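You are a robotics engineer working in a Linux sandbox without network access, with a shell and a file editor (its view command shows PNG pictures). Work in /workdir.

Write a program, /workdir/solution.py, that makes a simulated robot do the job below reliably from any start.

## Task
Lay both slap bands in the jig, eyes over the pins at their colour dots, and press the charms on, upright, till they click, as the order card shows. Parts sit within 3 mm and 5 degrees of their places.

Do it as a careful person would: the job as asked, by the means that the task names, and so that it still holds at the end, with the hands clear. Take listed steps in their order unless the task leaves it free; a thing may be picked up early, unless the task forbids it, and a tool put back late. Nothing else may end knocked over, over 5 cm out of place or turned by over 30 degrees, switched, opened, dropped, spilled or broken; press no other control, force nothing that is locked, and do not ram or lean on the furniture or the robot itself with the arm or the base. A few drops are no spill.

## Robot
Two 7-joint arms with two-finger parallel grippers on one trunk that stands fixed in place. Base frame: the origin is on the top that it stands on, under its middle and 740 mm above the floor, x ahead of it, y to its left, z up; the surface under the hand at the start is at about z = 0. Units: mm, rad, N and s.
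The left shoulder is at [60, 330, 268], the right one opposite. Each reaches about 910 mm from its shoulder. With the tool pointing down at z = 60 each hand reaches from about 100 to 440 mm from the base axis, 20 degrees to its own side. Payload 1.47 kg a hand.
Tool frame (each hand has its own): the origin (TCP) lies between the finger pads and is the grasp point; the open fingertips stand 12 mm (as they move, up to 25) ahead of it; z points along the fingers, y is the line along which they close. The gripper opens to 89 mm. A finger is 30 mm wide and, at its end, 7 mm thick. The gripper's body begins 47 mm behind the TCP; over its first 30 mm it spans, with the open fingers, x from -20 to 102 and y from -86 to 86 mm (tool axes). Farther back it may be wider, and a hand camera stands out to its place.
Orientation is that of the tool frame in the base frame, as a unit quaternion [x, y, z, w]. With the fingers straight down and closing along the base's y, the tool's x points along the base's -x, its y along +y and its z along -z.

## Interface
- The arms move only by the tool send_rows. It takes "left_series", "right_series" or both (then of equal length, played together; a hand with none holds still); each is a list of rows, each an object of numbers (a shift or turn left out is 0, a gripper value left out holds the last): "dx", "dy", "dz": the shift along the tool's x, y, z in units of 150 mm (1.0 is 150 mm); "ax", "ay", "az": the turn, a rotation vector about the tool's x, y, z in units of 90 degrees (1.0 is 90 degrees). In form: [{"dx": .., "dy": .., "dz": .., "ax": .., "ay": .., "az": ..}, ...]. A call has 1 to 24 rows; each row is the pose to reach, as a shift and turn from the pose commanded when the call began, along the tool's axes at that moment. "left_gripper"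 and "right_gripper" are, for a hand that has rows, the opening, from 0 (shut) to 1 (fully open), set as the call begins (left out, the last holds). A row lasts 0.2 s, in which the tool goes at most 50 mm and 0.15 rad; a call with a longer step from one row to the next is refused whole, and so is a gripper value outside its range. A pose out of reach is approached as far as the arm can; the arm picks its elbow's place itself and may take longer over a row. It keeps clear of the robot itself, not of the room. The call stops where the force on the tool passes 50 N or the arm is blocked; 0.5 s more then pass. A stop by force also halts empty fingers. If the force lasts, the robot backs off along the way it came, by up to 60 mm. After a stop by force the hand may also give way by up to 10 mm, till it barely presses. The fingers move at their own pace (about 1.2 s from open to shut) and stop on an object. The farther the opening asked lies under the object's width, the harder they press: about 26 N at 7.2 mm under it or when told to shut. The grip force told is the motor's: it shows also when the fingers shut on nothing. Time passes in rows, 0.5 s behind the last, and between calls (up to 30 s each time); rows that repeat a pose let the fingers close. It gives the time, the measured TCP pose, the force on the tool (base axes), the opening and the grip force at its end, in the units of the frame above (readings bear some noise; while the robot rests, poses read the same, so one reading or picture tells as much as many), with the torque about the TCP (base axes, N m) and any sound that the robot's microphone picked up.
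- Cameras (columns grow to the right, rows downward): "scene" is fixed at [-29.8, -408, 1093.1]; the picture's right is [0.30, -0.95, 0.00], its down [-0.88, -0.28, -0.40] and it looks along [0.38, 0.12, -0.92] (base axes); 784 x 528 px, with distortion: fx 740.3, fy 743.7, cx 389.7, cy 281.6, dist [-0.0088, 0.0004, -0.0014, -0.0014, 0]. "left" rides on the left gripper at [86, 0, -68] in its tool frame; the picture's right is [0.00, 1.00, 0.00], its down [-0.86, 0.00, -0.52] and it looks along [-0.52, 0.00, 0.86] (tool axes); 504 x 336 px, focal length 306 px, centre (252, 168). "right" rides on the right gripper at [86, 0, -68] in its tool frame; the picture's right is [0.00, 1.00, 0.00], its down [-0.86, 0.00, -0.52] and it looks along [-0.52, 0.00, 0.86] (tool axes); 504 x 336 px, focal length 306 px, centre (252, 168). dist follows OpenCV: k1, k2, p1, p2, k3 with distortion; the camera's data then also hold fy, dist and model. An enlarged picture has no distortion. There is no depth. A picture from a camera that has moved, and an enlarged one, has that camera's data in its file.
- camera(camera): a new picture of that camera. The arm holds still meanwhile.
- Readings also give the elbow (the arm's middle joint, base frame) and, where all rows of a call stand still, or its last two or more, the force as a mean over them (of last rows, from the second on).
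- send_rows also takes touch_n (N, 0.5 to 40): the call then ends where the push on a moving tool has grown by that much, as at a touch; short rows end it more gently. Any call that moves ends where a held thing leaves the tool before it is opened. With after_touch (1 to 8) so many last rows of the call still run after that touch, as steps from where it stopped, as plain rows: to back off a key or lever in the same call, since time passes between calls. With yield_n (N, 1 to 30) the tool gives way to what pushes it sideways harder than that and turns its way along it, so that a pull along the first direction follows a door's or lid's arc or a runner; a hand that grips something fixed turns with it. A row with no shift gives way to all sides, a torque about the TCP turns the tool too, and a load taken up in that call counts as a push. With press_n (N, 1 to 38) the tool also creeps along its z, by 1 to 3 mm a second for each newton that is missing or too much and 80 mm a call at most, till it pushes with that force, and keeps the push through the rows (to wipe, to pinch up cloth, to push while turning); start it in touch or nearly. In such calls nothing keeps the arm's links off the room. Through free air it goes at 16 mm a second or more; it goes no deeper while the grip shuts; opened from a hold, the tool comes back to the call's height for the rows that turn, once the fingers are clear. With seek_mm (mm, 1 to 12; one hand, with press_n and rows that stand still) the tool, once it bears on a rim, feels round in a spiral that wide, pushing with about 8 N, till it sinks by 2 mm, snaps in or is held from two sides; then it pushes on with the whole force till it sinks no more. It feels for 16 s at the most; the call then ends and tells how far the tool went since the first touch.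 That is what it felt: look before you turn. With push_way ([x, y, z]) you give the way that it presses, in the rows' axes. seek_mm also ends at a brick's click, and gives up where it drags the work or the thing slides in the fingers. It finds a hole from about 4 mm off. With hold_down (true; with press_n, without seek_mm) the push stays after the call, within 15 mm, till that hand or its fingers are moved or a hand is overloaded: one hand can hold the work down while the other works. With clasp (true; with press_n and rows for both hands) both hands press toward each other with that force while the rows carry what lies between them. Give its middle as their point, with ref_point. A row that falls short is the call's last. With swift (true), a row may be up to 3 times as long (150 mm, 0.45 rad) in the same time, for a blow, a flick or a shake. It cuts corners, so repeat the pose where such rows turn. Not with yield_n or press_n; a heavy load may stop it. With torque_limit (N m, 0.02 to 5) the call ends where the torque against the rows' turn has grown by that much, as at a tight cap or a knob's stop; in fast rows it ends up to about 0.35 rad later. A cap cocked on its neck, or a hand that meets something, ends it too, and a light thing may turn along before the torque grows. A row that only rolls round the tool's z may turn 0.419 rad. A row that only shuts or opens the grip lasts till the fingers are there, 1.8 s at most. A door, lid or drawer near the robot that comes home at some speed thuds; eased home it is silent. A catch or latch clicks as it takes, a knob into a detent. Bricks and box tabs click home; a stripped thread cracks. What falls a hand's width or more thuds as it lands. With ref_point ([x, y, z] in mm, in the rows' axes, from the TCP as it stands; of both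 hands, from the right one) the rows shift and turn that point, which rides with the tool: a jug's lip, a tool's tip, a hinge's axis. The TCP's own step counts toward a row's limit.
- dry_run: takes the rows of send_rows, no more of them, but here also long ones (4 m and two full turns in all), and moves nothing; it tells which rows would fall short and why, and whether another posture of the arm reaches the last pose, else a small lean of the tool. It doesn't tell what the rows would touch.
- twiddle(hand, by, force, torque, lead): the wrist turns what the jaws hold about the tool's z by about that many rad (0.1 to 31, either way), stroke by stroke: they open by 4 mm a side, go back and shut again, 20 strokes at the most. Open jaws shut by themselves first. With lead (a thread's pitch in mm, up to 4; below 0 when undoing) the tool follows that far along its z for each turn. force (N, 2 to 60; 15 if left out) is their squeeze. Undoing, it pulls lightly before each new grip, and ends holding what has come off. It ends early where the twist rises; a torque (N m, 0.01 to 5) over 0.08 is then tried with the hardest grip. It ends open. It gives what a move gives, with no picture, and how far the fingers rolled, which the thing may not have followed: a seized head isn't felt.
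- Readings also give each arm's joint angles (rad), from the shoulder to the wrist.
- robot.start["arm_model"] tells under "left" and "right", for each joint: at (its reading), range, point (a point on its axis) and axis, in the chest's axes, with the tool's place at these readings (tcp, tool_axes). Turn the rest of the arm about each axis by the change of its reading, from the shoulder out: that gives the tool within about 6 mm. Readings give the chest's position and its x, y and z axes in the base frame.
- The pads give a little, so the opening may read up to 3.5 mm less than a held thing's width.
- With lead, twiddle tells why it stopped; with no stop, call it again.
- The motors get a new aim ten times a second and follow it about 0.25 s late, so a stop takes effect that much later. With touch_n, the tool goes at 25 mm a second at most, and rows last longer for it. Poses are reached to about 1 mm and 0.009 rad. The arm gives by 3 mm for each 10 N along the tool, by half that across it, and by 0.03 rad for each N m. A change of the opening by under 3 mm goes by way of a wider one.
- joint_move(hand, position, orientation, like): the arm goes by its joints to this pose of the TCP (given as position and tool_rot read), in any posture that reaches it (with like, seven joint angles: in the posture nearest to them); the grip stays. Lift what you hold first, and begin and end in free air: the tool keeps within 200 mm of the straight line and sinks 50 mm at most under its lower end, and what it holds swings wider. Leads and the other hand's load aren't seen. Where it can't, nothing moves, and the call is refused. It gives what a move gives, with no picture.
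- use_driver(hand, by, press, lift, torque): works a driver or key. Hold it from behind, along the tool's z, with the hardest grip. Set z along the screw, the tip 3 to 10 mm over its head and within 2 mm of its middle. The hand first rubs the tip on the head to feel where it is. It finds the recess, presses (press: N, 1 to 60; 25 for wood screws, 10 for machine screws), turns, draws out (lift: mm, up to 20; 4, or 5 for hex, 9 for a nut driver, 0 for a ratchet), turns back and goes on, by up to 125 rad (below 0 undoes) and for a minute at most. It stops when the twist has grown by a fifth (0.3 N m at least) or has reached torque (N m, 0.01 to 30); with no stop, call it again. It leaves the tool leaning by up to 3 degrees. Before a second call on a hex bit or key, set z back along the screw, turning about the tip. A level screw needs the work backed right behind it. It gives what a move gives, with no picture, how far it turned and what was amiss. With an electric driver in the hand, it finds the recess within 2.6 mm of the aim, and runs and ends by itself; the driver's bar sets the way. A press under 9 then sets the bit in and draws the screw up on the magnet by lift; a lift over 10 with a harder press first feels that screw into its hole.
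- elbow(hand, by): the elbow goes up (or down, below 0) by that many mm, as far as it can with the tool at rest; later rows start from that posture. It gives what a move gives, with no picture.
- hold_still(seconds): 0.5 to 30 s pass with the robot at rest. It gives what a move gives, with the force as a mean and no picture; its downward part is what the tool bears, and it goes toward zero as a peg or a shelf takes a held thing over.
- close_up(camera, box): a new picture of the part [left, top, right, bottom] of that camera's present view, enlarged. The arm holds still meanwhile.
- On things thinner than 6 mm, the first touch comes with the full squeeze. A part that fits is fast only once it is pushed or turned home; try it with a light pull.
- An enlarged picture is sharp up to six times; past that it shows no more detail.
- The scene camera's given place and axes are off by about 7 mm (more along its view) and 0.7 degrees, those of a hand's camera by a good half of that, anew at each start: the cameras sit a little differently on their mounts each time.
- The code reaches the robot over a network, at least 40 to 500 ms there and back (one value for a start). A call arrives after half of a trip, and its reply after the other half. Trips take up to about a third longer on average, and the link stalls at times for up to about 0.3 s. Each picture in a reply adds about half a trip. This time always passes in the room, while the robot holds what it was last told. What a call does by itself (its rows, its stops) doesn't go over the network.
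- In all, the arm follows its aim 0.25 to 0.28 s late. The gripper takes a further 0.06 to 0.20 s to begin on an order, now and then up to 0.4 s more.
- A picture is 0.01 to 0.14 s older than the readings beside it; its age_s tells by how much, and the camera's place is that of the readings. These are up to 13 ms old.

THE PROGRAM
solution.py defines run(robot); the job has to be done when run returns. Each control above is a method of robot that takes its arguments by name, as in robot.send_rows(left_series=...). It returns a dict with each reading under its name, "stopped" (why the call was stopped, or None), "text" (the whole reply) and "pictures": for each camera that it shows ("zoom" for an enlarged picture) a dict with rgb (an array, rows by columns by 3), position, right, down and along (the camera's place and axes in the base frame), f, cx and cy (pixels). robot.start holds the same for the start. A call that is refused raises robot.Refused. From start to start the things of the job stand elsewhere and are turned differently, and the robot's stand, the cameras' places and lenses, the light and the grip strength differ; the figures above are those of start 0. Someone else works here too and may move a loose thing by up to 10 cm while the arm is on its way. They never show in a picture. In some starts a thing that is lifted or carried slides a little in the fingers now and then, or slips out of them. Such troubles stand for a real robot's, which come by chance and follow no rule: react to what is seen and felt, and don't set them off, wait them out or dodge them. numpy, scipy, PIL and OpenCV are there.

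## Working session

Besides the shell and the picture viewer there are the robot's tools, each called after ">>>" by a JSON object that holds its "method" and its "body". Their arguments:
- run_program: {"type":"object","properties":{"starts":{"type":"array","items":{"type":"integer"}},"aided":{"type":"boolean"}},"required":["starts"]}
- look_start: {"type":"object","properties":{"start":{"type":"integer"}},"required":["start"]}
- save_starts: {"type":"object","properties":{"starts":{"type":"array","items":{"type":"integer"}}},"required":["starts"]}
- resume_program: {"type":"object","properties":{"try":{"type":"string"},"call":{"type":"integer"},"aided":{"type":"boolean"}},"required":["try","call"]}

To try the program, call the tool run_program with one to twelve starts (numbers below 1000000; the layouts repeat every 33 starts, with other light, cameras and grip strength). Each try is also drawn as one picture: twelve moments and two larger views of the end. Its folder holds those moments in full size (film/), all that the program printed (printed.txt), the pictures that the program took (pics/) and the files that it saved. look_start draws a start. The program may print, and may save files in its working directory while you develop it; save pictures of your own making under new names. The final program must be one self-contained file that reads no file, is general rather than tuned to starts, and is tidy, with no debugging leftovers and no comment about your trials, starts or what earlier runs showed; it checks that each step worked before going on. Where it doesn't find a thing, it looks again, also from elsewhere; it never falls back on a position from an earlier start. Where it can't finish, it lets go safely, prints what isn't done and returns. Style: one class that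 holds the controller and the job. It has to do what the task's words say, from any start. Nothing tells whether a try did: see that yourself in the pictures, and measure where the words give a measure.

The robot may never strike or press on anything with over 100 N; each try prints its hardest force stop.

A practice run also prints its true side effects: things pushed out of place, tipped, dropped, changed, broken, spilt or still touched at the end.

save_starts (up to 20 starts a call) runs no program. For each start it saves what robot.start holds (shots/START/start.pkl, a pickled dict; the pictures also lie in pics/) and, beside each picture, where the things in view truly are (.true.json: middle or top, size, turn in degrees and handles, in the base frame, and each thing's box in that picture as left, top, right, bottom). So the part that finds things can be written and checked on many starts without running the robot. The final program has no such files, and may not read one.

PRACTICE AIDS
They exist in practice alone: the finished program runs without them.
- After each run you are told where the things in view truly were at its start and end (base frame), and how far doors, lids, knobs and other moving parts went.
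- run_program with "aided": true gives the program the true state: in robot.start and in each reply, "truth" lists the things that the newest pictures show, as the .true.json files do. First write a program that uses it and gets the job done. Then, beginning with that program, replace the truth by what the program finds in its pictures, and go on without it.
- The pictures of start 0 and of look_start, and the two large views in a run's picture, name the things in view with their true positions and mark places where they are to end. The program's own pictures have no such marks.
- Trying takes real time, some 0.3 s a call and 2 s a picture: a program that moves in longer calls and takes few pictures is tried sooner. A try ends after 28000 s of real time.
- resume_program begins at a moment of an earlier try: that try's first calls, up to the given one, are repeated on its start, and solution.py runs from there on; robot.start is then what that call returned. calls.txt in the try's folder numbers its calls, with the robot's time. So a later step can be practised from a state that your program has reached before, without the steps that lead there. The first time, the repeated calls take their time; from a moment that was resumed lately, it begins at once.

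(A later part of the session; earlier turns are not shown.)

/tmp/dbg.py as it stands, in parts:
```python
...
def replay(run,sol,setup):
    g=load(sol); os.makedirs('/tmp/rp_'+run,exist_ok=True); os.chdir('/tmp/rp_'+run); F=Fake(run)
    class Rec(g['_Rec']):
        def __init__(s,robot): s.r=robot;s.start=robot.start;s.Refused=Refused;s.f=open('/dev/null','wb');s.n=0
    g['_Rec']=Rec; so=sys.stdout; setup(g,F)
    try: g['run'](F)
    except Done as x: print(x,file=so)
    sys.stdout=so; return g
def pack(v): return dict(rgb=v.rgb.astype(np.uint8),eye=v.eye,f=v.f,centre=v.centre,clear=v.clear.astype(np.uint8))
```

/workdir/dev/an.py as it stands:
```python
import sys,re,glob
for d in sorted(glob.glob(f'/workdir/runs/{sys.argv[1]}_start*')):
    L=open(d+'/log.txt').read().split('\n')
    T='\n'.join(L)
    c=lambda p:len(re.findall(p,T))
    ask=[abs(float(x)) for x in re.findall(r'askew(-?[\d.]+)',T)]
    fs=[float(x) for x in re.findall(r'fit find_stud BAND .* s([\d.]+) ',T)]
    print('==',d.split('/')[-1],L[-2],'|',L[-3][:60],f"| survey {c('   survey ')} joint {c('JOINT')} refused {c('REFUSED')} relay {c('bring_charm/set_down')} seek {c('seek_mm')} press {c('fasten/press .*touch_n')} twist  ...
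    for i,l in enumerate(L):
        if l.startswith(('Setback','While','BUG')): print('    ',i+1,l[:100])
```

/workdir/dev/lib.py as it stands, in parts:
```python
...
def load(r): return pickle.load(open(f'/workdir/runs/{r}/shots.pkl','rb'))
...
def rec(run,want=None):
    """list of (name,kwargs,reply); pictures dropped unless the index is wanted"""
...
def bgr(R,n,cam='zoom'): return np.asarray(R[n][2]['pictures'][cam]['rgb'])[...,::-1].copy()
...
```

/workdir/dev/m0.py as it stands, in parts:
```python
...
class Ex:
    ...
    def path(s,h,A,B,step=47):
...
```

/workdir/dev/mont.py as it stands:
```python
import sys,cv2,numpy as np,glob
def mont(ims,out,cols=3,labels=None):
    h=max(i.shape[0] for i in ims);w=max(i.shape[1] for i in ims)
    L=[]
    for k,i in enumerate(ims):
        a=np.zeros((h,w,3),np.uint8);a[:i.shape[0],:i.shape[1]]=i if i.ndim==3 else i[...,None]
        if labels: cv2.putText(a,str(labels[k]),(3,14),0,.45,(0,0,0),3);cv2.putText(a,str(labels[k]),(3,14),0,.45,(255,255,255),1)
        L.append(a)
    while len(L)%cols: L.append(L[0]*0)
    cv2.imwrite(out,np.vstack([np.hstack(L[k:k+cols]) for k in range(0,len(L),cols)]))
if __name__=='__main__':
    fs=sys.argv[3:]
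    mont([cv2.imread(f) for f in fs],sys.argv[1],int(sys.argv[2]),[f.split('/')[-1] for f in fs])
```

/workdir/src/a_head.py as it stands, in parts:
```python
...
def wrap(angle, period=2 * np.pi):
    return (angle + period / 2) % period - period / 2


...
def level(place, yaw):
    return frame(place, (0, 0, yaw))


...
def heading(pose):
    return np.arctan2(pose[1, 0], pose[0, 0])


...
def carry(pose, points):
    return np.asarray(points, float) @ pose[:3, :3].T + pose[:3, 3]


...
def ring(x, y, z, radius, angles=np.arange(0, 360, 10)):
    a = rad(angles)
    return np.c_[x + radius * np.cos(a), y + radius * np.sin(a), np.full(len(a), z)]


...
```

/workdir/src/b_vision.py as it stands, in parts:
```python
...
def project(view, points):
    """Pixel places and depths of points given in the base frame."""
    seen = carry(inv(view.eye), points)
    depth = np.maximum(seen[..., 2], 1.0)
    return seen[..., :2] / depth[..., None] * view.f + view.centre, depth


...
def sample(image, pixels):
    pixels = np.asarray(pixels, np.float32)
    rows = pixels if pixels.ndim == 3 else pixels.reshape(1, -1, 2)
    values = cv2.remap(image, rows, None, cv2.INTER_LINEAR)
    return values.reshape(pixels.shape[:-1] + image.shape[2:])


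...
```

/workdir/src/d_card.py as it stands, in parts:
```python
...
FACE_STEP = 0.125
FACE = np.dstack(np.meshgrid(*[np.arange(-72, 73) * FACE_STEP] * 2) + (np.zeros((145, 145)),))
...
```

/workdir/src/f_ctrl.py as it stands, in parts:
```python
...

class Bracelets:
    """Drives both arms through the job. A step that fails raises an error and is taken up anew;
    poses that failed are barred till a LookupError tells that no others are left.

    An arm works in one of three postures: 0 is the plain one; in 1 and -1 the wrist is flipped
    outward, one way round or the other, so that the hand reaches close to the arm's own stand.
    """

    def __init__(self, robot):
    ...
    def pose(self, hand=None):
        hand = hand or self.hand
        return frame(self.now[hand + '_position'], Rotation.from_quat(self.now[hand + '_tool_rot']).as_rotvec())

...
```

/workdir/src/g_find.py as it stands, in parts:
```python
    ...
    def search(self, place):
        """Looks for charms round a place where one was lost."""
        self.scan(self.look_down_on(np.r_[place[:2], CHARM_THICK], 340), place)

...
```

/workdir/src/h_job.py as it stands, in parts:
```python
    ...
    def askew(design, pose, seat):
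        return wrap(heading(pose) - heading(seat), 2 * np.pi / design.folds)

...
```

```bash
cd /workdir; python3 dev/an.py 025; for s in 24 27 30 31 32 51 56; do echo == $s; grep -n "slot12" runs/025_start$s/log.txt | cut -c1-150; done; ls -la runs/025_start27 | head
```

```text
== 025_start24 real 1011 sim 693.4 | Both bands are laid and all charms are on. | survey 2 joint 3 refused 0 relay 1 seek 0 press 2 twist 0 bandtry 2 chkF 0 pop 0 minstud 0.8
     481 Setback: the thing is not in the fingers
== 025_start27 real 1019 sim 746.7 | Both bands are laid and all charms are on. | survey 2 joint 3 refused 0 relay 3 seek 7 press 4 twist 0 bandtry 2 chkF 0 pop 0 minstud 0.69
== 025_start30 real 1044 sim 790.4 | Both bands are laid and all charms are on. | survey 2 joint 4 refused 0 relay 1 seek 8 press 1 twist 0 bandtry 2 chkF 0 pop 0 minstud 0.71
== 025_start31 real 1170 sim 826.0 | Both bands are laid and all charms are on. | survey 2 joint 6 refused 0 relay 4 seek 8 press 4 twist 2 bandtry 2 chkF 0 pop 0 minstud 0.76
== 025_start32 real 1294 sim 990.0 | Both bands are laid and all charms are on. | survey 2 joint 8 refused 0 relay 1 seek 7 press 3 twist 0 bandtry 4 chkF 0 pop 0 minstud 0.62
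== 025_start51 real 950 sim 617.5 | Both bands are laid and all charms are on. | survey 2 joint 5 refused 0 relay 0 seek 5 press 4 twist 0 bandtry 2 chkF 0 pop 0 minstud 0.77
== 025_start56 real 1103 sim 851.4 | Both bands are laid and all charms are on. | survey 2 joint 7 refused 0 relay 1 seek 6 press 2 twist 2 bandtry 2 chkF 0 pop 0 minstud 0.83
     84 Setback: the thing slipped out of the fingers
     95 Setback: the fingers came down on something
== 24
470:   plan_charm d8 right p0 cost0.0 slot12 357.3 -413.2 34.4 y90.97 t0.0 > 371.6 -223.0 51.4 y160.60 t0.0 cpu0.0
476:   plan_charm d8 right p0 cost0.0 slot12 358.0 -412.8 35.4 y91.39 t0.0 > 371.6 -223.0 51.4 y160.60 t0.0 cpu0.0
491:   plan_charm d8 right p0 cost0.0 slot12 343.4 -355.9 37.5 y59.77 t0.0 > 371.6 -223.0 51.4 y160.60 t0.0 cpu0.0
495:   plan_charm d8 right p0 cost0.2 slot12 343.7 -356.3 35.4 y47.17 t0.0 > 371.6 -223.0 51.4 y145.60 t0.0 cpu0.0
519:   measure_on_stud slot12 d8 askew2.37 off[-0.2 -0.1] clickedTrue cpu0.1
867:   measure_on_stud slot12 d8 askew4.54 off[ 0.2 -0.1] clickedTrue cpu0.2
889:   measure_on_stud slot12 d8 askew1.99 off[ 0.1 -0.1] clickedTrue cpu0.2
== 27
578:   plan_charm d8 right p0 cost0.0 slot12 318.4 -416.3 34.5 y-52.11 t0.0 > 363.8 -192.8 51.4 y18.83 t0.0 cpu0.0
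582:   plan_charm d8 right p0 cost0.0 slot12 318.2 -416.9 35.4 y-44.46 t0.0 > 363.8 -192.8 51.4 y18.83 t0.0 cpu0.0
607:   measure_on_stud slot12 d8 askew-1.69 off[0.3 0.3] clickedTrue cpu0.2
937:   measure_on_stud slot12 d8 askew-1.84 off[0.9 0. ] clickedTrue cpu0.2
== 30
337:   plan_charm d8 right p0 cost0.0 slot12 246.2 36.2 28.4 y94.34 t0.0 > 228.9 -76.3 51.4 y144.12 t0.0 cpu0.1
341:   plan_charm d8 right p0 cost0.0 slot12 241.6 28.5 28.4 y91.74 t0.0 > 228.9 -76.3 51.4 y144.12 t0.0 cpu0.1
367:   measure_on_stud slot12 d8 askew2.66 off[-0.  -0.3] clickedTrue cpu0.2
870:   measure_on_stud slot12 d8 askew3.13 off[0.5 0.1] clickedTrue cpu0.2
== 31
374:   plan_charm d8 right p0 cost0.0 slot12 324.3 115.2 28.4 y-4.72 t0.0 > 381.9 229.2 51.4 y20.98 t0.0 cpu0.1
378:   plan_charm d8 right p0 cost0.0 slot12 322.9 114.0 28.4 y0.20 t0.0 > 381.9 229.2 51.4 y20.98 t0.0 cpu0.1
404:   measure_on_stud slot12 d8 askew4.86 off[0.1 0.2] clickedTrue cpu0.2
422:   measure_on_stud slot12 d8 askew-0.22 off[ 0.2 -0.2] clickedTrue cpu0.2
998:   measure_on_stud slot12 d8 askew-2.13 off[0.8 0.1] clickedTrue cpu0.1
== 32
421:   plan_charm d8 right p1 cost0.8 slot12 236.0 -328.5 28.4 y-16.12 t0.0 > 195.6 -143.8 51.4 y6.36 t0.0 cpu0.0
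427:   plan_charm d8 right p1 cost0.8 slot12 237.4 -328.3 28.4 y-14.54 t0.0 > 195.6 -143.8 51.4 y6.36 t0.0 cpu0.0
454:   measure_on_stud slot12 d8 askew1.09 off[ 0.  -0.1] clickedTrue cpu0.2
933:   measure_on_stud slot12 d8 askew1.03 off[1.  0.5] clickedTrue cpu0.2
== 51
583:   plan_charm d8 right p0 cost0.0 slot12 287.4 -478.0 33.6 y-0.24 t0.0 > 398.1 -264.4 51.4 y10.61 t0.0 cpu0.0
588:   plan_charm d8 right p0 cost0.0 slot12 288.4 -477.7 35.4 y-3.80 t0.0 > 398.1 -264.4 51.4 y10.61 t0.0 cpu0.0
615:   measure_on_stud slot12 d8 askew-2.05 off[0.4 0.1] clickedTrue cpu0.2
912:   measure_on_stud slot12 d8 askew-0.25 off[1.3 0.8] clickedTrue cpu0.1
== 56
336:   plan_charm d8 right p-1 cost1.8 slot12 313.2 -490.7 35.4 y6.18 t0.0 > 266.8 -314.2 51.4 y74.79 t0.0 cpu0.0
342:   plan_charm d8 right p-1 cost1.8 slot12 313.2 -490.8 35.4 y3.72 t0.0 > 266.8 -314.2 51.4 y74.79 t0.0 cpu0.0
372:   measure_on_stud slot12 d8 askew-8.12 off[-0.1  0.4] clickedTrue cpu0.2
390:   measure_on_stud slot12 d8 askew-3.25 off[ 0.1 -0.2] clickedTrue cpu0.2
952:   measure_on_stud slot12 d8 askew0.29 off[0.9 1.1] clickedTrue cpu0.2
total 123872
drwxr-xr-x  4 agent agent      4096 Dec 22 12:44 .
drwxr-xr-x 84 agent agent      4096 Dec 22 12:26 ..
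-rw-r--r--  1 agent agent     12904 Jan  1  1970 calls.txt
drwxr-xr-x  2 agent agent      4096 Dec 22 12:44 film
-rw-r--r--  1 agent agent   1430285 Jan  1  1970 film.png
-rw-r--r--  1 agent agent     81864 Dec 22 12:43 log.txt
drwxr-xr-x  2 agent agent     20480 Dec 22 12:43 pics
-rw-r--r--  1 agent agent        65 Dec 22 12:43 printed.txt
-rw-r--r--  1 agent agent 125155082 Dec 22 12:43 rec.pkl
```

```bash
cd /workdir; cat dev/lib.py; cat dev/replay.py; cat /tmp/dbg.py | head -40; sed -n 578,607p runs/025_start27/log.txt | cut -c1-200; sed -n 925,940p runs/025_start27/log.txt | cut -c1-200
```

```text
import sys,pickle,os,glob
sys.path.insert(0,'/workdir/dev')
src=''.join(open(f).read() for f in sorted(glob.glob('/workdir/src/[a-h]_*.py')))
exec(compile(src,'src','exec'),globals())
from mont import mont
np.set_printoptions(precision=2,suppress=True,linewidth=170)
def load(r): return pickle.load(open(f'/workdir/runs/{r}/shots.pkl','rb'))
def toolpose(read,h): return frame(read[h+'_position'],Rotation.from_quat(read[h+'_tool_rot']).as_rotvec())
def vw(s,corr=np.eye(4),fingers=True):
    v=make_view(s['pic'],corr)
    if fingers:
        T=toolpose(s['read'],s['cam'])
        for side in (1,-1): hide(v,carry(T,finger_corners(s['read'][s['cam']+'_width'],side)),3)
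    return v
def draw(v,pose=None,model=None,im=None,k=1,col=(0,255,0)):
    if im is None:
        im=(v.rgb[...,::-1]*(0.6+0.4*v.clear[...,None])).astype(np.uint8).copy()
        im=cv2.resize(im,None,fx=k,fy=k,interpolation=cv2.INTER_CUBIC)
    if model is not None:
        for p in model.parts:
            u,_=project(v,carry(pose,trace(v,pose,p)[0]))
            for x,y in (u+.5)*k:
                if 0<=x<im.shape[1] and 0<=y<im.shape[0]: im[int(y),int(x)]=col
    return im
def six(T): return np.r_[T[:3,3],np.degrees(Rotation.from_matrix(T[:3,:3]).as_rotvec())]
def rec(run,want=None):
    """list of (name,kwargs,reply); pictures dropped unless the index is wanted"""
    out=[]
    with open(f'/workdir/runs/{run}/rec.pkl','rb') as f:
        while True:
            try: e=pickle.load(f)
            except Exception: break
            if isinstance(e[2],dict) and want!='all' and len(out) and (want is None or len(out) not in want): e[2].pop('pictures',None)
            out.append(e)
    return out
def state(R,n):
    while not(isinstance(R[n][2],dict) and 'left_position' in R[n][2]): n-=1
    return R[n][2]
def bgr(R,n,cam='zoom'): return np.asarray(R[n][2]['pictures'][cam]['rgb'])[...,::-1].copy()
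_mv=make_view
def make_view(pic,a,b=None): return _mv(pic,camera_pose(pic),a) if b is None else _mv(pic,a,b)
import sys,pickle,os,re
import numpy as np
class Refused(Exception): pass
class Done(BaseException): pass
class Fake:
    Refused=Refused
    def __init__(s,run):
        s.f=open(f'/workdir/runs/{run}/rec.pkl','rb');s.start=pickle.load(s.f)[2];s.n=0
    def __getattr__(s,name):
        def call(**k):
            try: e=pickle.load(s.f)
            except EOFError: raise Done('end')
            s.n+=1
            if e[0]!=name: raise Done(f'diverged at {s.n}: {e[0]} vs {name}')
            if isinstance(e[2],str): raise Refused(e[2])
            return e[2]
        return call
def load(path):
    g={'__name__':'sol'};exec(compile(open(path).read(),path,'exec'),g);return g
import sys; sys.path.insert(0,'/workdir/dev')
from replay import *
def replay(run,sol,setup):
    g=load(sol); os.makedirs('/tmp/rp_'+run,exist_ok=True); os.chdir('/tmp/rp_'+run); F=Fake(run)
    class Rec(g['_Rec']):
        def __init__(s,robot): s.r=robot;s.start=robot.start;s.Refused=Refused;s.f=open('/dev/null','wb');s.n=0
    g['_Rec']=Rec; so=sys.stdout; setup(g,F)
    try: g['run'](F)
    except Done as x: print(x,file=so)
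    sys.stdout=so; return g
def pack(v): return dict(rgb=v.rgb.astype(np.uint8),eye=v.eye,f=v.f,centre=v.centre,clear=v.clear.astype(np.uint8))
   plan_charm d8 right p0 cost0.0 slot12 318.4 -416.3 34.5 y-52.11 t0.0 > 363.8 -192.8 51.4 y18.83 t0.0 cpu0.0
#438 t515.6 hover/travel R10 [318.3, -415.7, 99.6] F[0.1, -0.7, -0.3] w32.1 {'gripper': 0.36} 
#439 pic bring_charm/measure_charm right [159, 98, 327, 210]
   charm 8 318.3 -417.1 17.5 y135.54 t0.0 s0.980 k1.044 [ 0.07 -0.03]
   plan_charm d8 right p0 cost0.0 slot12 318.2 -416.9 35.4 y-44.46 t0.0 > 363.8 -192.8 51.4 y18.83 t0.0 cpu0.0
#440 t517.5 bring_charm/take R3 [318.4, -417.7, 49.8] F[0.4, -1.1, 0.4] w32.1 {'gripper': 0.36} 
#441 t519.5 bring_charm/take R6 [318.1, -416.9, 35.5] F[0.1, -0.1, -0.4] w32.1 {'touch_n': 5.0} 
#442 t521.0 take/grip R1 [318.0, -416.9, 35.6] F[0.7, -0.1, 0.1] w19.9 {'gripper': 0.13} 
#444 t524.2 seat_charm/travel R12 [363.4, -192.3, 99.8] F[0.5, 0.0, 0.4] w19.9  
#445 pic seat_charm/measure_held right [175, 196, 301, 280]
   refit 362.7 -192.0 81.3 y-155.93 t0.9 d[ 0.6 -0.6  0.1] s1.00 like0.95 [1.0, 1.0, 1.0, 1.0]
#446 pic seat_charm/find_stud right [0, 0, 504, 336]
   fit find_stud BAND 304.5 -213.5 23.0 y19.15 t0.0 d[ 1.2 -0.4  0. ] s0.86 [1.0, 0.0, 0.0, 0.6, 0.0, 0.0, 0.0, 1.0, 0.0]
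#447 t526.4 bring_charm/seat_charm R4 [366.0, -193.6, 58.8] F[0.2, -0.2, 0.0] w19.9  
#448 t528.2 bring_charm/seat_charm R8 [366.0, -193.3, 55.4] F[-0.1, -0.7, 0.5] w19.9 {'touch_n': 4.0} ["stopped in row 6 (right hand): the force on the tool changed by as much as was asked; the comman
#449 t531.0 bring_charm/seat_charm R2 [364.4, -193.2, 51.2] F[-0.1, -0.3, 1.0] w19.9 {'press_n': 6.0, 'seek_mm': 3.0} ['the right tool went since the first touch: [-1.6, 0.3, -3.4]', 'heard: snap', 's
#450 t532.3 let_go/grip R1 [364.4, -193.2, 51.2] F[-0.3, 0.1, 0.3] w32.0 {'gripper': 0.36} 
#451 t533.8 seat_charm/let_go R4 [364.4, -192.9, 71.4] F[-0.8, -0.7, -0.4] w32.0  
#453 t535.1 hover/travel R2 [363.5, -192.8, 99.7] F[0.3, 0.2, 0.2] w32.0 {'gripper': 0.36} 
#454 pic fasten/find_stud right [0, 0, 504, 336]
   fit find_stud BAND 304.4 -213.0 23.1 y19.06 t0.0 d[0.7 0.1 0.1] s0.71 [1.0, 0.0, 0.0, 0.6, 0.0, 0.6, 0.0, 0.0, 0.0]
#455 pic fasten/measure_on_stud right [178, 127, 304, 211]
   refit 364.8 -192.0 33.5 y-161.90 t0.7 d[ 0.  -0.1  0.4] s0.98 like0.98 [1.0, 1.0, 1.0, 0.9]
   refit 364.8 -192.0 33.6 y-162.05 t0.7 d[ 0.  -0.1  0.4] s1.00 like0.98 [1.0, 1.0, 1.0, 1.0]
   refit 364.8 -192.0 33.5 y-161.61 t0.8 d[ 0.1 -0.1  0.4] s0.98 like0.98 [1.0, 1.0, 1.0, 0.9]
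   refit 364.8 -192.0 33.5 y-162.32 t0.7 d[-0.  -0.1  0.4] s0.99 like0.98 [1.0, 1.0, 1.0, 1.0]
   refit 364.8 -192.0 33.5 y-161.57 t0.8 d[ 0.1 -0.1  0.4] s0.99 like0.98 [1.0, 1.0, 1.0, 1.0]
   refit 364.8 -192.0 33.5 y-162.64 t0.7 d[-0.  -0.1  0.4] s1.00 like0.98 [1.0, 1.0, 1.0, 1.0]
   refit 364.8 -192.0 33.5 y-161.71 t0.8 d[ 0.1 -0.1  0.4] s0.99 like0.98 [1.0, 1.0, 1.0, 1.0]
   measure_on_stud slot12 d8 askew-1.69 off[0.3 0.3] clickedTrue cpu0.2
   refit 338.7 -202.9 33.5 y18.55 t0.3 d[0.7 0.  0.5] s0.85 like0.99 [1.0, 1.0, 0.5]
   refit 338.7 -202.9 33.5 y18.88 t0.2 d[ 0.4 -0.6  0.5] s0.86 like0.99 [1.0, 1.0, 0.6]
   refit 338.7 -202.9 33.5 y18.38 t0.3 d[0.6 0.2 0.5] s0.84 like0.99 [1.0, 1.0, 0.5]
   measure_on_stud slot11 d7 askew-0.19 off[ 0.6 -0.2] clickedTrue cpu0.2
#611 pic check_band/measure_on_stud right [86, 89, 212, 173]
   refit 365.4 -193.5 33.1 y-163.05 t0.5 d[-0.9 -0.   0.1] s0.88 like0.99 [1.0, 1.0, 1.0, 0.5]
   refit 365.4 -193.5 33.1 y-163.09 t0.4 d[-0.9  0.2  0.1] s0.88 like0.99 [1.0, 1.0, 1.0, 0.5]
   refit 365.4 -193.5 33.1 y-163.20 t0.6 d[-0.8 -0.2  0.1] s0.88 like0.99 [1.0, 1.0, 1.0, 0.5]
   refit 365.4 -193.5 33.1 y-163.17 t0.4 d[-0.8  0.3  0.1] s0.88 like0.99 [1.0, 1.0, 1.0, 0.5]
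   refit 365.4 -193.5 33.1 y-163.03 t0.5 d[-0.8 -0.4  0.1] s0.89 like0.99 [1.0, 1.0, 1.0, 0.6]
   refit 365.4 -193.6 33.1 y-163.22 t0.4 d[-0.7  0.5  0.1] s0.88 like0.99 [1.0, 1.0, 1.0, 0.5]
   refit 365.4 -193.5 33.1 y-163.27 t0.5 d[-0.7 -0.5  0.1] s0.88 like0.99 [1.0, 1.0, 1.0, 0.5]
   measure_on_stud slot12 d8 askew-1.84 off[0.9 0. ] clickedTrue cpu0.2
#612 pic check_band/measure_on_stud right [44, 89, 170, 173]
   refit 392.2 -184.4 32.9 y91.13 t0.5 d[ 0.4 -1.2 -0.1] s0.83 like0.99 [1.0, 1.0, 0.5]
   refit 392.2 -184.4 32.9 y91.18 t0.6 d[ 0.1 -1.2 -0.1] s0.83 like0.99 [1.0, 1.0, 0.5]
```

```bash
cd /workdir; cp solution.py /tmp/sol025.py; python3 - <<'EOF'
import sys; sys.path.insert(0,'/workdir/dev')
from lib import *
import re
L=open('runs/025_start27/log.txt').read().split('\n')
ns=[int(re.match(r'#(\d+)',l).group(1)) for l in L if 'pic read_card/read_discs' in l]
print(ns)
want=[ns[-2],439,455,611]
R=rec('025_start27',set(want))
ims=[cv2.resize(bgr(R,n),(756,504),interpolation=cv2.INTER_CUBIC) for n in want]
cv2.imwrite('v/a.png',np.vstack([np.hstack(ims[:2]),np.hstack(ims[2:])]))
EOF
```

```text
[21, 22, 23, 24, 25, 26, 27, 28, 29, 30, 31, 32, 33, 34, 35]
```

View /workdir/v/a.png

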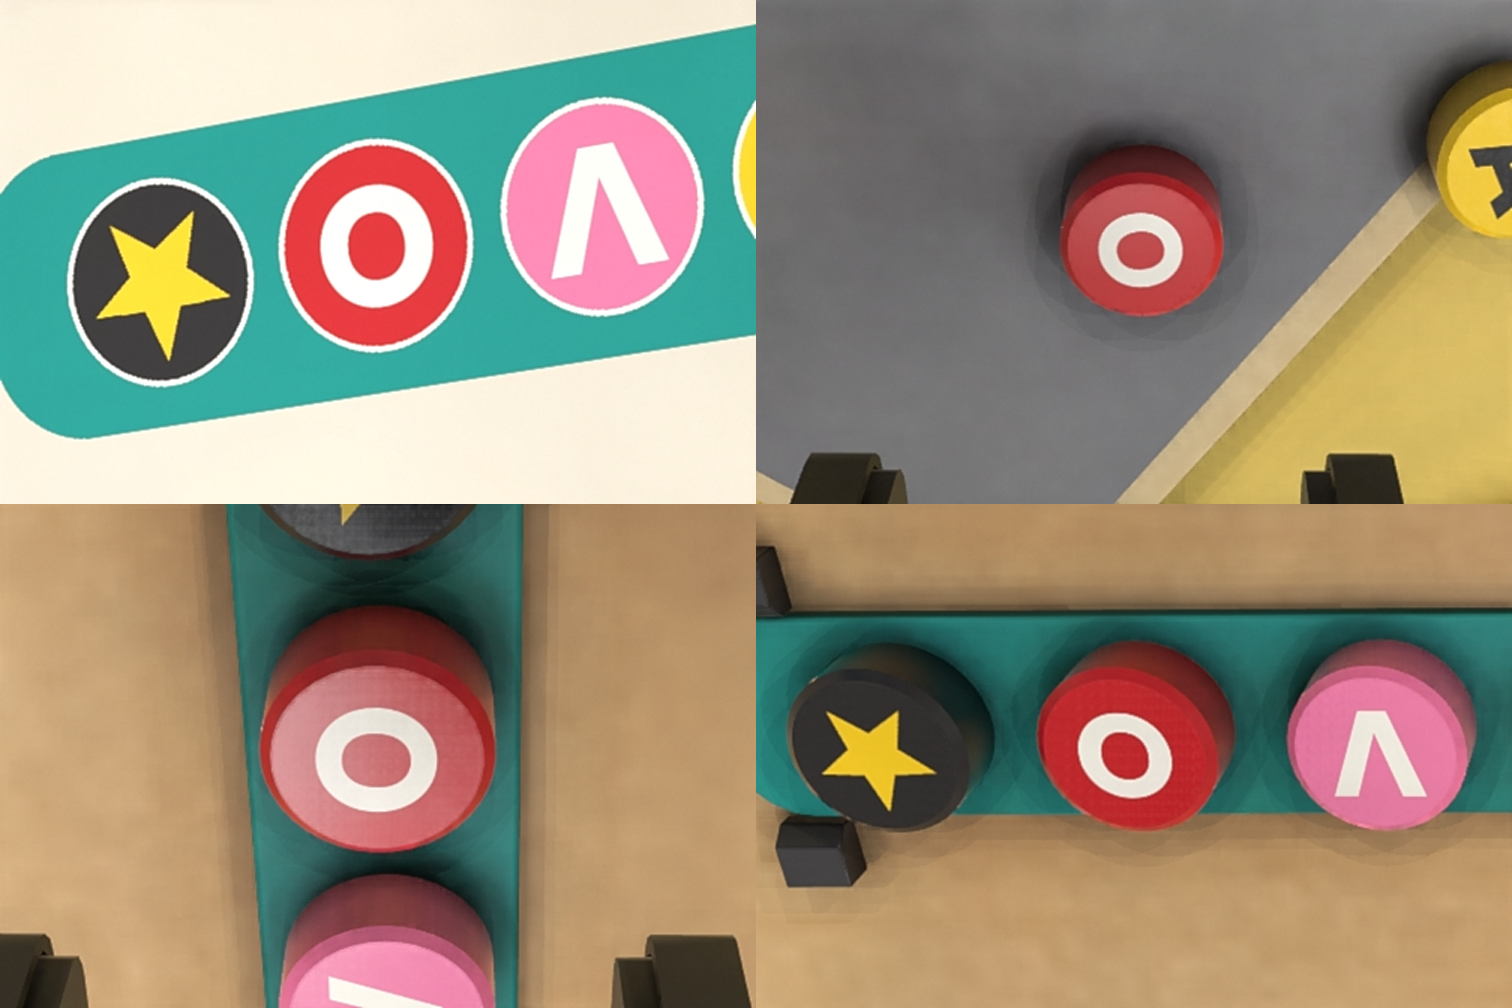

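```bash
cd /tmp; cat > o1.py <<'EOF'
from dbg import *
import pickle
run=sys.argv[1]
data=[]
def setup(g,F):
    B=g['Bracelets']
    old=g['upright']
    last={}
    def up(view,pose,design):
        r=old(view,pose,design)
        if design.round:
            import traceback
            who=[f.name for f in traceback.extract_stack()]
            kind='stud' if 'measure_on_stud' in who else 'held' if 'measure_held' in who else 'table' if 'measure_charm' in who else 'scan'
            if last.get('n')!=F.n:
                data.append(dict(n=F.n,kind=kind,check='check_band' in who,view=pack(view),pose=pose@r,design=dict(mask=design.mask,contrast=design.contrast,parts=[p.points for p in design.parts]),jig=g['_job'].jig))
            last['n']=F.n
        return r
    g['upright']=up
    oldt=B.twist
    def tw(self,charm,hold,by):
        if charm.design.round: data.append(dict(n=F.n,kind='twist',by=by))
        return oldt(self,charm,hold,by)
    B.twist=tw
replay(run,'/tmp/sol025.py',setup)
pickle.dump(data,open(f'/tmp/o_{run}.pkl','wb'));print(run,[(d['n'],d['kind']) for d in data])
EOF
for s in 24 27 30 31 32 51 56; do echo 025_start$s; done | OMP_NUM_THREADS=1 xargs -P2 -n1 python3 o1.py
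```

```text
Setback: the thing is not in the fingers
Both bands are laid and all charms are on.
real 30 sim 693.4

025_start24 [(158, 'scan'), (189, 'scan'), (370, 'table'), (379, 'scan'), (380, 'scan'), (385, 'table'), (391, 'held'), (400, 'stud'), (564, 'stud'), (569, 'stud')]

Both bands are laid and all charms are on.
real 35 sim 746.7

025_start27 [(155, 'scan'), (439, 'table'), (445, 'held'), (455, 'stud'), (611, 'stud')]

Both bands are laid and all charms are on.
real 35 sim 790.4

025_start30 [(167, 'scan'), (182, 'scan'), (212, 'scan'), (288, 'table'), (300, 'table'), (307, 'held'), (317, 'stud'), (584, 'stud')]

Both bands are laid and all charms are on.
real 37 sim 826.0

025_start31 [(218, 'scan'), (327, 'table'), (339, 'table'), (345, 'held'), (356, 'stud'), (356, 'twist'), (366, 'stud'), (672, 'stud')]

Both bands are laid and all charms are on.
real 38 sim 990.0

025_start32 [(177, 'scan'), (355, 'table'), (361, 'held'), (374, 'stud'), (629, 'stud')]

Both bands are laid and all charms are on.
real 38 sim 617.5

025_start51 [(175, 'scan'), (182, 'scan'), (212, 'scan'), (447, 'table'), (454, 'held'), (465, 'stud'), (598, 'stud')]
Setback: the thing slipped out of the fingers
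Setback: the fingers came down on something
Both bands are laid and all charms are on.
real 36 sim 851.4

025_start56 [(199, 'scan'), (230, 'scan'), (303, 'table'), (309, 'table'), (315, 'held'), (332, 'stud'), (332, 'twist'), (342, 'stud'), (639, 'stud')]
```

```bash
cd /tmp; cat > o2.py <<'EOF'
import sys; sys.path.insert(0,'/workdir/dev')
from lib import *
truth={24:-17,27:15,30:146,31:19,32:5,51:9,56:88}
ang=np.arange(0,360,3)
def radii(img,r0,rs,rising):
    # img: (radii, angles) value; edge by half level
    lo,hi=img[:7].mean(0),img[-7:].mean(0)
    t=(img-lo)/(hi-lo)
    return rs[-1]-t.sum(0)*(rs[1]-rs[0])
def harm(r,k=2): return 2*np.fft.fft(r)[k]/len(r)
for s,t in truth.items():
    D=pickle.load(open(f'/tmp/o_025_start{s}.pkl','rb'))
    tw=max([i for i,d in enumerate(D) if d['kind']=='twist'],default=0)
    des=D[0]['design']
    rr=sorted(norm(p,axis=1).mean() for p in des['parts'])
    out=[]
    for r0 in rr:
        rs=r0+np.linspace(-1.1,1.1,45);polar=rs[:,None,None]*ring(0,0,0,1,ang)
        r=radii(sample(des['mask'],(polar-FACE[0,0])[...,:2]/FACE_STEP),r0,rs,1);h=harm(r);out.append(f'r{r.mean():.2f} h2 {h.real:.3f} {h.imag:.3f}')
    print(s,'card',out)
    for d in D[tw:]:
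        if d['kind']!='stud': continue
        v=Thing(**d['view']);v.rgb=v.rgb.astype(np.float32)
        P=d['pose'];P0=level(P[:3,3],rad(t))
        out=[];H=[]
        for r0 in rr:
            rs=r0+np.linspace(-1.1,1.1,45);polar=rs[:,None,None]*ring(0,0,0,1,ang)
            r=radii(sample(v.rgb,project(v,carry(P0,polar))[0])@des['contrast'],r0,rs,1);h=harm(r);H.append(h/r.mean());out.append(f'r{r.mean():.2f} h2 {h.real:.3f} {h.imag:.3f} h4 {abs(harm(r,4)):.3f}')
        e=carry(inv(P0),v.eye[:3,3])
        err=lambda h:np.degrees(-np.angle(-h)/2)
        print('   ',d['n'],f'old {np.degrees(wrap(heading(P)-rad(t),np.pi)):.1f} flat {err(H[0]):.1f} diff {err(H[0]-H[1]):.1f}',out,f'view az{np.degrees(np.arctan2(e[1],e[0])):.0f} el{np.degrees(np.arccos(e[2]/norm(e))):.0f} px/mm {v.f/norm(e):.1f}')
EOF
python3 o2.py
```

```text
24 card ['r2.64 h2 -0.107 0.004', 'r4.96 h2 0.009 -0.006']
    400 old -0.1 flat 0.0 diff -0.2 ['r2.77 h2 -0.132 0.000 h4 0.037', 'r5.17 h2 0.011 0.002 h4 0.027'] view az178 el33 px/mm 7.8
    564 old 1.5 flat 1.0 diff 2.0 ['r2.75 h2 -0.127 0.004 h4 0.037', 'r5.19 h2 0.005 -0.009 h4 0.023'] view az-128 el30 px/mm 5.6
    569 old -0.4 flat 0.6 diff 0.7 ['r2.82 h2 -0.146 0.003 h4 0.032', 'r5.15 h2 0.012 -0.001 h4 0.032'] view az-1 el33 px/mm 7.8
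27 card ['r2.64 h2 -0.102 0.003', 'r4.97 h2 0.001 -0.004']
    455 old 3.1 flat 1.3 diff 2.2 ['r2.79 h2 -0.135 0.006 h4 0.039', 'r5.15 h2 0.008 -0.009 h4 0.014'] view az-0 el31 px/mm 7.9
    611 old 1.9 flat 1.6 diff 1.8 ['r2.75 h2 -0.136 0.007 h4 0.039', 'r5.20 h2 0.004 -0.003 h4 0.020'] view az-126 el30 px/mm 5.6
30 card ['r2.62 h2 -0.093 0.001', 'r4.96 h2 0.013 -0.004']
    317 old 0.4 flat 1.4 diff 0.9 ['r2.76 h2 -0.139 0.007 h4 0.031', 'r5.22 h2 0.015 0.004 h4 0.021'] view az-1 el32 px/mm 7.3
    584 old 1.9 flat 1.4 diff 1.3 ['r2.82 h2 -0.130 0.006 h4 0.040', 'r5.18 h2 -0.001 0.001 h4 0.023'] view az-127 el31 px/mm 5.4
31 card ['r2.67 h2 -0.103 -0.000', 'r4.93 h2 0.011 -0.005']
    366 old 1.6 flat 1.3 diff 1.7 ['r2.80 h2 -0.126 0.006 h4 0.041', 'r5.16 h2 0.009 -0.004 h4 0.023'] view az6 el34 px/mm 7.6
    672 old -0.8 flat -1.4 diff -0.9 ['r2.81 h2 -0.128 -0.006 h4 0.034', 'r5.16 h2 0.003 -0.004 h4 0.020'] view az-124 el29 px/mm 5.3
32 card ['r2.65 h2 -0.097 0.005', 'r4.94 h2 0.010 0.005']
    374 old 2.5 flat 1.8 diff 1.6 ['r2.82 h2 -0.147 0.009 h4 0.037', 'r5.14 h2 0.006 0.001 h4 0.025'] view az2 el32 px/mm 7.2
    629 old 2.2 flat 0.8 diff 2.8 ['r2.74 h2 -0.126 0.003 h4 0.035', 'r5.26 h2 0.001 -0.017 h4 0.022'] view az55 el31 px/mm 5.6
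51 card ['r2.63 h2 -0.093 0.003', 'r4.94 h2 0.009 -0.002']
    465 old -0.3 flat -0.4 diff -0.2 ['r2.77 h2 -0.130 -0.002 h4 0.027', 'r5.17 h2 0.008 -0.002 h4 0.016'] view az1 el32 px/mm 7.6
    598 old 1.3 flat 1.4 diff 2.0 ['r2.74 h2 -0.134 0.006 h4 0.030', 'r5.21 h2 0.001 -0.005 h4 0.025'] view az-125 el30 px/mm 5.5
56 card ['r2.67 h2 -0.101 0.001', 'r4.94 h2 0.011 -0.003']
    342 old -0.2 flat 0.0 diff 0.5 ['r2.79 h2 -0.129 0.000 h4 0.037', 'r5.16 h2 0.013 -0.004 h4 0.020'] view az-177 el32 px/mm 7.5
    639 old 2.2 flat 1.1 diff 1.6 ['r2.81 h2 -0.132 0.005 h4 0.036', 'r5.17 h2 0.005 -0.004 h4 0.022'] view az57 el30 px/mm 5.4
```

```bash
cd /workdir; python3 - <<'EOF'
import re,glob
import numpy as np
first={}
for d in sorted(glob.glob('runs/02[125]_start*'))+sorted(glob.glob('runs/01[5-7]_start*')):
    try: L=open(d+'/log.txt').read().split('\n')
    except: continue
    seen=set();prev=None;tw=None
    for l in L:
        m=re.search(r'measure_on_stud slot(\d+) d(\d+) askew(-?[\d.]+).* clicked(\w+)',l)
        if m:
            s=int(m[1])
            if s not in seen: first.setdefault(int(m[2]) if s!=12 else 'O',[]).append(float(m[3]));seen.add(s)
            if tw: print(d[5:],f'slot{s}',prev,'->',m[3],m[4],tw);tw=None
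            prev=(m[3],m[4])
        if 'torque_limit' in l: tw=l[l.index('F['):][:120]
for k,v in first.items(): print(k,len(v),np.round(np.percentile(np.abs(v),[50,90,100]),1),(np.abs(v)>2.5).mean().round(2))
EOF
sed -n 336,375p runs/025_start56/log.txt | grep -v "^   refit 2.*like0.9[89]" | cut -c1-220
```

```text
022_start15 slot10 ('4.37', 'False') -> -0.35 False F[-0.7, -0.6, 0.9] w20.4 {'torque_limit': 0.3} 
022_start15 slot9 ('-2.81', 'False') -> -0.40 False F[0.3, 1.1, 0.0] w19.8 {'torque_limit': 0.3} 
022_start17 slot1 ('-3.78', 'False') -> -0.34 False F[-0.4, -0.5, 0.2] w20.0 {'torque_limit': 0.3} 
022_start23 slot12 ('3.87', 'True') -> -1.09 True F[-1.1, -2.7, 1.1] w20.1 {'torque_limit': 0.3} 
022_start8 slot12 ('-4.04', 'True') -> -0.42 True F[0.6, 0.4, -0.2] w20.1 {'torque_limit': 0.3} 
025_start31 slot12 ('4.86', 'True') -> -0.22 True F[-2.6, -1.1, 0.9] w20.1 {'torque_limit': 0.3} 
025_start31 slot6 ('-3.59', 'False') -> 1.86 False F[0.7, -3.4, 0.6] w19.9 {'torque_limit': 0.3} 
025_start56 slot12 ('-8.12', 'True') -> -3.25 True F[-0.4, -0.3, 0.3] w20.0 {'torque_limit': 0.3} 
025_start56 slot8 ('-4.59', 'False') -> -0.20 False F[0.1, 0.1, 0.0] w20.1 {'torque_limit': 0.3} 
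4 28 [0.3 0.6 1.7] 0.0
3 13 [0.1 0.4 0.5] 0.0
0 26 [0.3 0.8 3.6] 0.04
O 14 [2.2 4.6 8.1] 0.43
2 40 [0.5 1.3 4.4] 0.02
6 14 [0.5 1.5 2.8] 0.07
7 14 [0.6 0.9 1.3] 0.0
1 26 [0.2 0.5 3.8] 0.04
5 14 [0.1 0.3 4.6] 0.07
   plan_charm d8 right p-1 cost1.8 slot12 313.2 -490.7 35.4 y6.18 t0.0 > 266.8 -314.2 51.4 y74.79 t0.0 cpu0.0
#305 t379.1 travel/take_posture R4 [296.5, -495.2, 220.1] F[0.2, -0.3, 0.0] w31.7  
#306 t383.6 JOINT hover/travel/take_posture right like[-1.2, -0.3, 0.5, 2.4, -3.0, -0.9, 2.2] got[-1.3, -0.1, 0.6, 2.2, -3.1, -1.1, 2.4] 
#308 t385.7 hover/travel R4 [312.5, -490.3, 99.8] F[0.2, 0.0, 0.1] w31.7 {'gripper': 0.36} 
#309 pic bring_charm/measure_charm right [169, 101, 337, 213]
   charm 8 312.9 -490.8 16.4 y-161.28 t0.0 s0.968 k1.053 [ 0.18 -0.13]
   plan_charm d8 right p-1 cost1.8 slot12 313.2 -490.8 35.4 y3.72 t0.0 > 266.8 -314.2 51.4 y74.79 t0.0 cpu0.0
#310 t387.8 bring_charm/take R3 [313.9, -491.0, 48.9] F[0.1, -0.3, -0.8] w31.7 {'gripper': 0.36} 
#311 t389.8 bring_charm/take R6 [313.1, -490.7, 35.4] F[0.4, 0.0, -0.6] w31.7 {'touch_n': 5.0} 
#312 t391.2 take/grip R1 [313.1, -490.7, 35.5] F[0.3, -0.4, -0.1] w20.2 {'gripper': 0.13} 
#314 t394.9 seat_charm/travel R13 [265.6, -314.3, 98.6] F[-0.7, 0.6, -0.2] w20.2  
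#315 pic seat_charm/measure_held right [190, 194, 316, 278]
   refit 266.0 -315.0 80.2 y-80.68 t0.4 d[0.7 0.3 0.1] s1.00 like0.90 [1.0, 1.0, 1.0, 1.0]
#316 pic seat_charm/find_stud right [0, 0, 504, 336]
   fit find_stud BAND 267.1 -250.3 23.0 y-90.32 t0.0 d[0.  0.1 0. ] s0.97 [1.0, 0.0, 0.0, 0.0, 0.9, 0.9, 1.0, 1.0, 0.0]
#317 t397.6 bring_charm/seat_charm R4 [267.4, -312.9, 59.1] F[0.5, -0.4, 0.4] w20.2  
#318 t398.8 seat_charm/settle R2 [267.3, -313.9, 60.4] F[0.5, -0.2, -0.5] w20.2  
#319 t400.7 bring_charm/seat_charm R9 [267.8, -313.9, 55.3] F[-0.7, -0.2, -0.2] w20.2 {'touch_n': 4.0} ["stopped in row 6 (right hand): the force on the tool changed by as much as was asked; the commanded pose now lies o
#320 t403.4 bring_charm/seat_charm R2 [267.3, -314.0, 51.5] F[0.5, 0.0, 0.7] w20.2 {'press_n': 6.0, 'seek_mm': 3.0} ['the right tool went since the first touch: [-0.2, 0.2, -3.0]', 'heard: snap', 'stopped in row 2 (right
#321 t404.9 let_go/grip R1 [267.4, -314.0, 51.5] F[0.0, -0.1, 0.0] w31.8 {'gripper': 0.36} 
#322 t406.5 seat_charm/let_go R4 [267.6, -314.2, 70.8] F[0.2, -0.9, 0.3] w31.8  
#324 t409.5 park/take_posture R9 [297.6, -496.2, 219.5] F[-0.4, 0.1, -0.6] w31.8  
#325 t414.2 JOINT use/park/take_posture right like[-0.6, -0.3, -0.0, 2.4, 0.0, 0.9, -0.4] got[-0.6, -0.6, -0.0, 2.6, -0.0, 1.2, -0.4] 
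#327 t417.1 use/park R8 [109.5, -721.7, 300.2] F[0.7, -0.1, -0.1] w31.8  
#329 t422.9 hover/travel L20 [214.5, 26.2, 163.7] F[0.4, -0.2, 0.5] w31.9 {'gripper': 0.36} 
#330 t425.6 hover/travel L9 [263.6, -313.3, 98.3] F[-0.8, -0.8, -0.1] w31.9 {'gripper': 0.36} 
#331 pic fasten/find_stud left [0, 0, 504, 336]
   fit find_stud BAND 267.8 -249.9 23.2 y-90.26 t0.1 d[-0.4  0.8  0.2] s0.94 [1.0, 0.0, 0.9, 0.9, 1.0, 1.0, 0.8, 0.0, 0.0]
#332 pic fasten/measure_on_stud left [184, 133, 310, 217]
   measure_on_stud slot12 d8 askew-8.12 off[-0.1  0.4] clickedTrue cpu0.2
#333 t428.0 twist/take L3 [268.5, -314.4, 65.9] F[0.2, -0.8, -0.4] w31.9 {'gripper': 0.36} 
#334 t430.0 twist/take L6 [268.3, -314.2, 51.9] F[0.1, 0.6, 0.3] w31.9 {'touch_n': 5.0} 
#335 t431.7 take/grip L1 [267.8, -314.0, 51.7] F[-1.0, -0.4, -0.1] w20.0 {'gripper': 0.13} 
```

```bash
cd /tmp; cat > o3.py <<'EOF'
exec(open('/tmp/o2.py').read().split('for s,t in truth')[0])
def est(d,P0,w=1.1):
    v=Thing(**d['view']);v.rgb=v.rgb.astype(np.float32);des=d['design']
    rr=sorted(norm(p,axis=1).mean() for p in des['parts']);H=[]
    for r0 in rr:
        rs=1.045*r0+np.linspace(-w,w,45);polar=rs[:,None,None]*ring(0,0,0,1,ang)
        r=radii(sample(v.rgb,project(v,carry(P0,polar))[0])@des['contrast'],r0,rs,1);H.append(harm(r)/r.mean())
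    err=lambda h:np.degrees(-np.angle(-h)/2)
    return err(H[0]),err(H[0]-H[1]),H
ims=[]
for s,t in truth.items():
    D=pickle.load(open(f'/tmp/o_025_start{s}.pkl','rb'))
    st=[d for d in D if d['kind']=='stud'][0];h=[d for d in D if d['kind']=='held'][-1]
    P=st['pose'];P=P@np.diag([1/norm(P[:3,0])]*3+[1]);a=np.degrees(wrap(heading(P)-heading(st['jig']),np.pi))+est(st,level(P[:3,3],heading(P)))[0]-0.8
    P=h['pose'];P=P@np.diag([1/norm(P[:3,0])]*3+[1])
    e1=est(h,P);e2=est(h,level(P[:3,3],heading(P)))
    print(s,f'old err {-a:.1f} same {e1[0]-a:.1f} diff {e1[1]-a:.1f} | flat {e2[0]-a:.1f} flatdiff {e2[1]-a:.1f}',np.round(e2[2],3))
    ims.append(h['view']['rgb'][...,::-1])
ims.append(ims[0]*0)
cv2.imwrite('/workdir/v/a.png',cv2.resize(np.vstack([np.hstack(ims[:4]),np.hstack(ims[4:])]),None,fx=.75,fy=.75))
EOF
python3 o3.py
```

```text
24 old err -1.5 same -1.0 diff -3.7 | flat -5.1 flatdiff -4.3 [-0.04-0.01j  0.  -0.j  ]
27 old err 3.8 same 4.0 diff 0.9 | flat 1.2 flatdiff 0.4 [-0.04-0.j  0.01+0.j]
30 old err -2.4 same -1.9 diff -1.1 | flat -1.6 flatdiff -1.0 [-0.04+0.j  0.01-0.j]
31 old err -3.8 same -3.0 diff -0.6 | flat -6.1 flatdiff -0.8 [-0.04-0.j    0.01-0.01j]
32 old err 0.8 same 0.7 diff -0.9 | flat 2.4 flatdiff -0.7 [-0.04+0.j    0.01+0.01j]
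51 old err 3.3 same 3.2 diff 1.8 | flat 2.8 flatdiff 1.7 [-0.04-0.j  0.  +0.j]
56 old err 9.7 same 6.7 diff 9.0 | flat 6.6 flatdiff 8.3 [-0.04-0.j  0.01-0.j]
```

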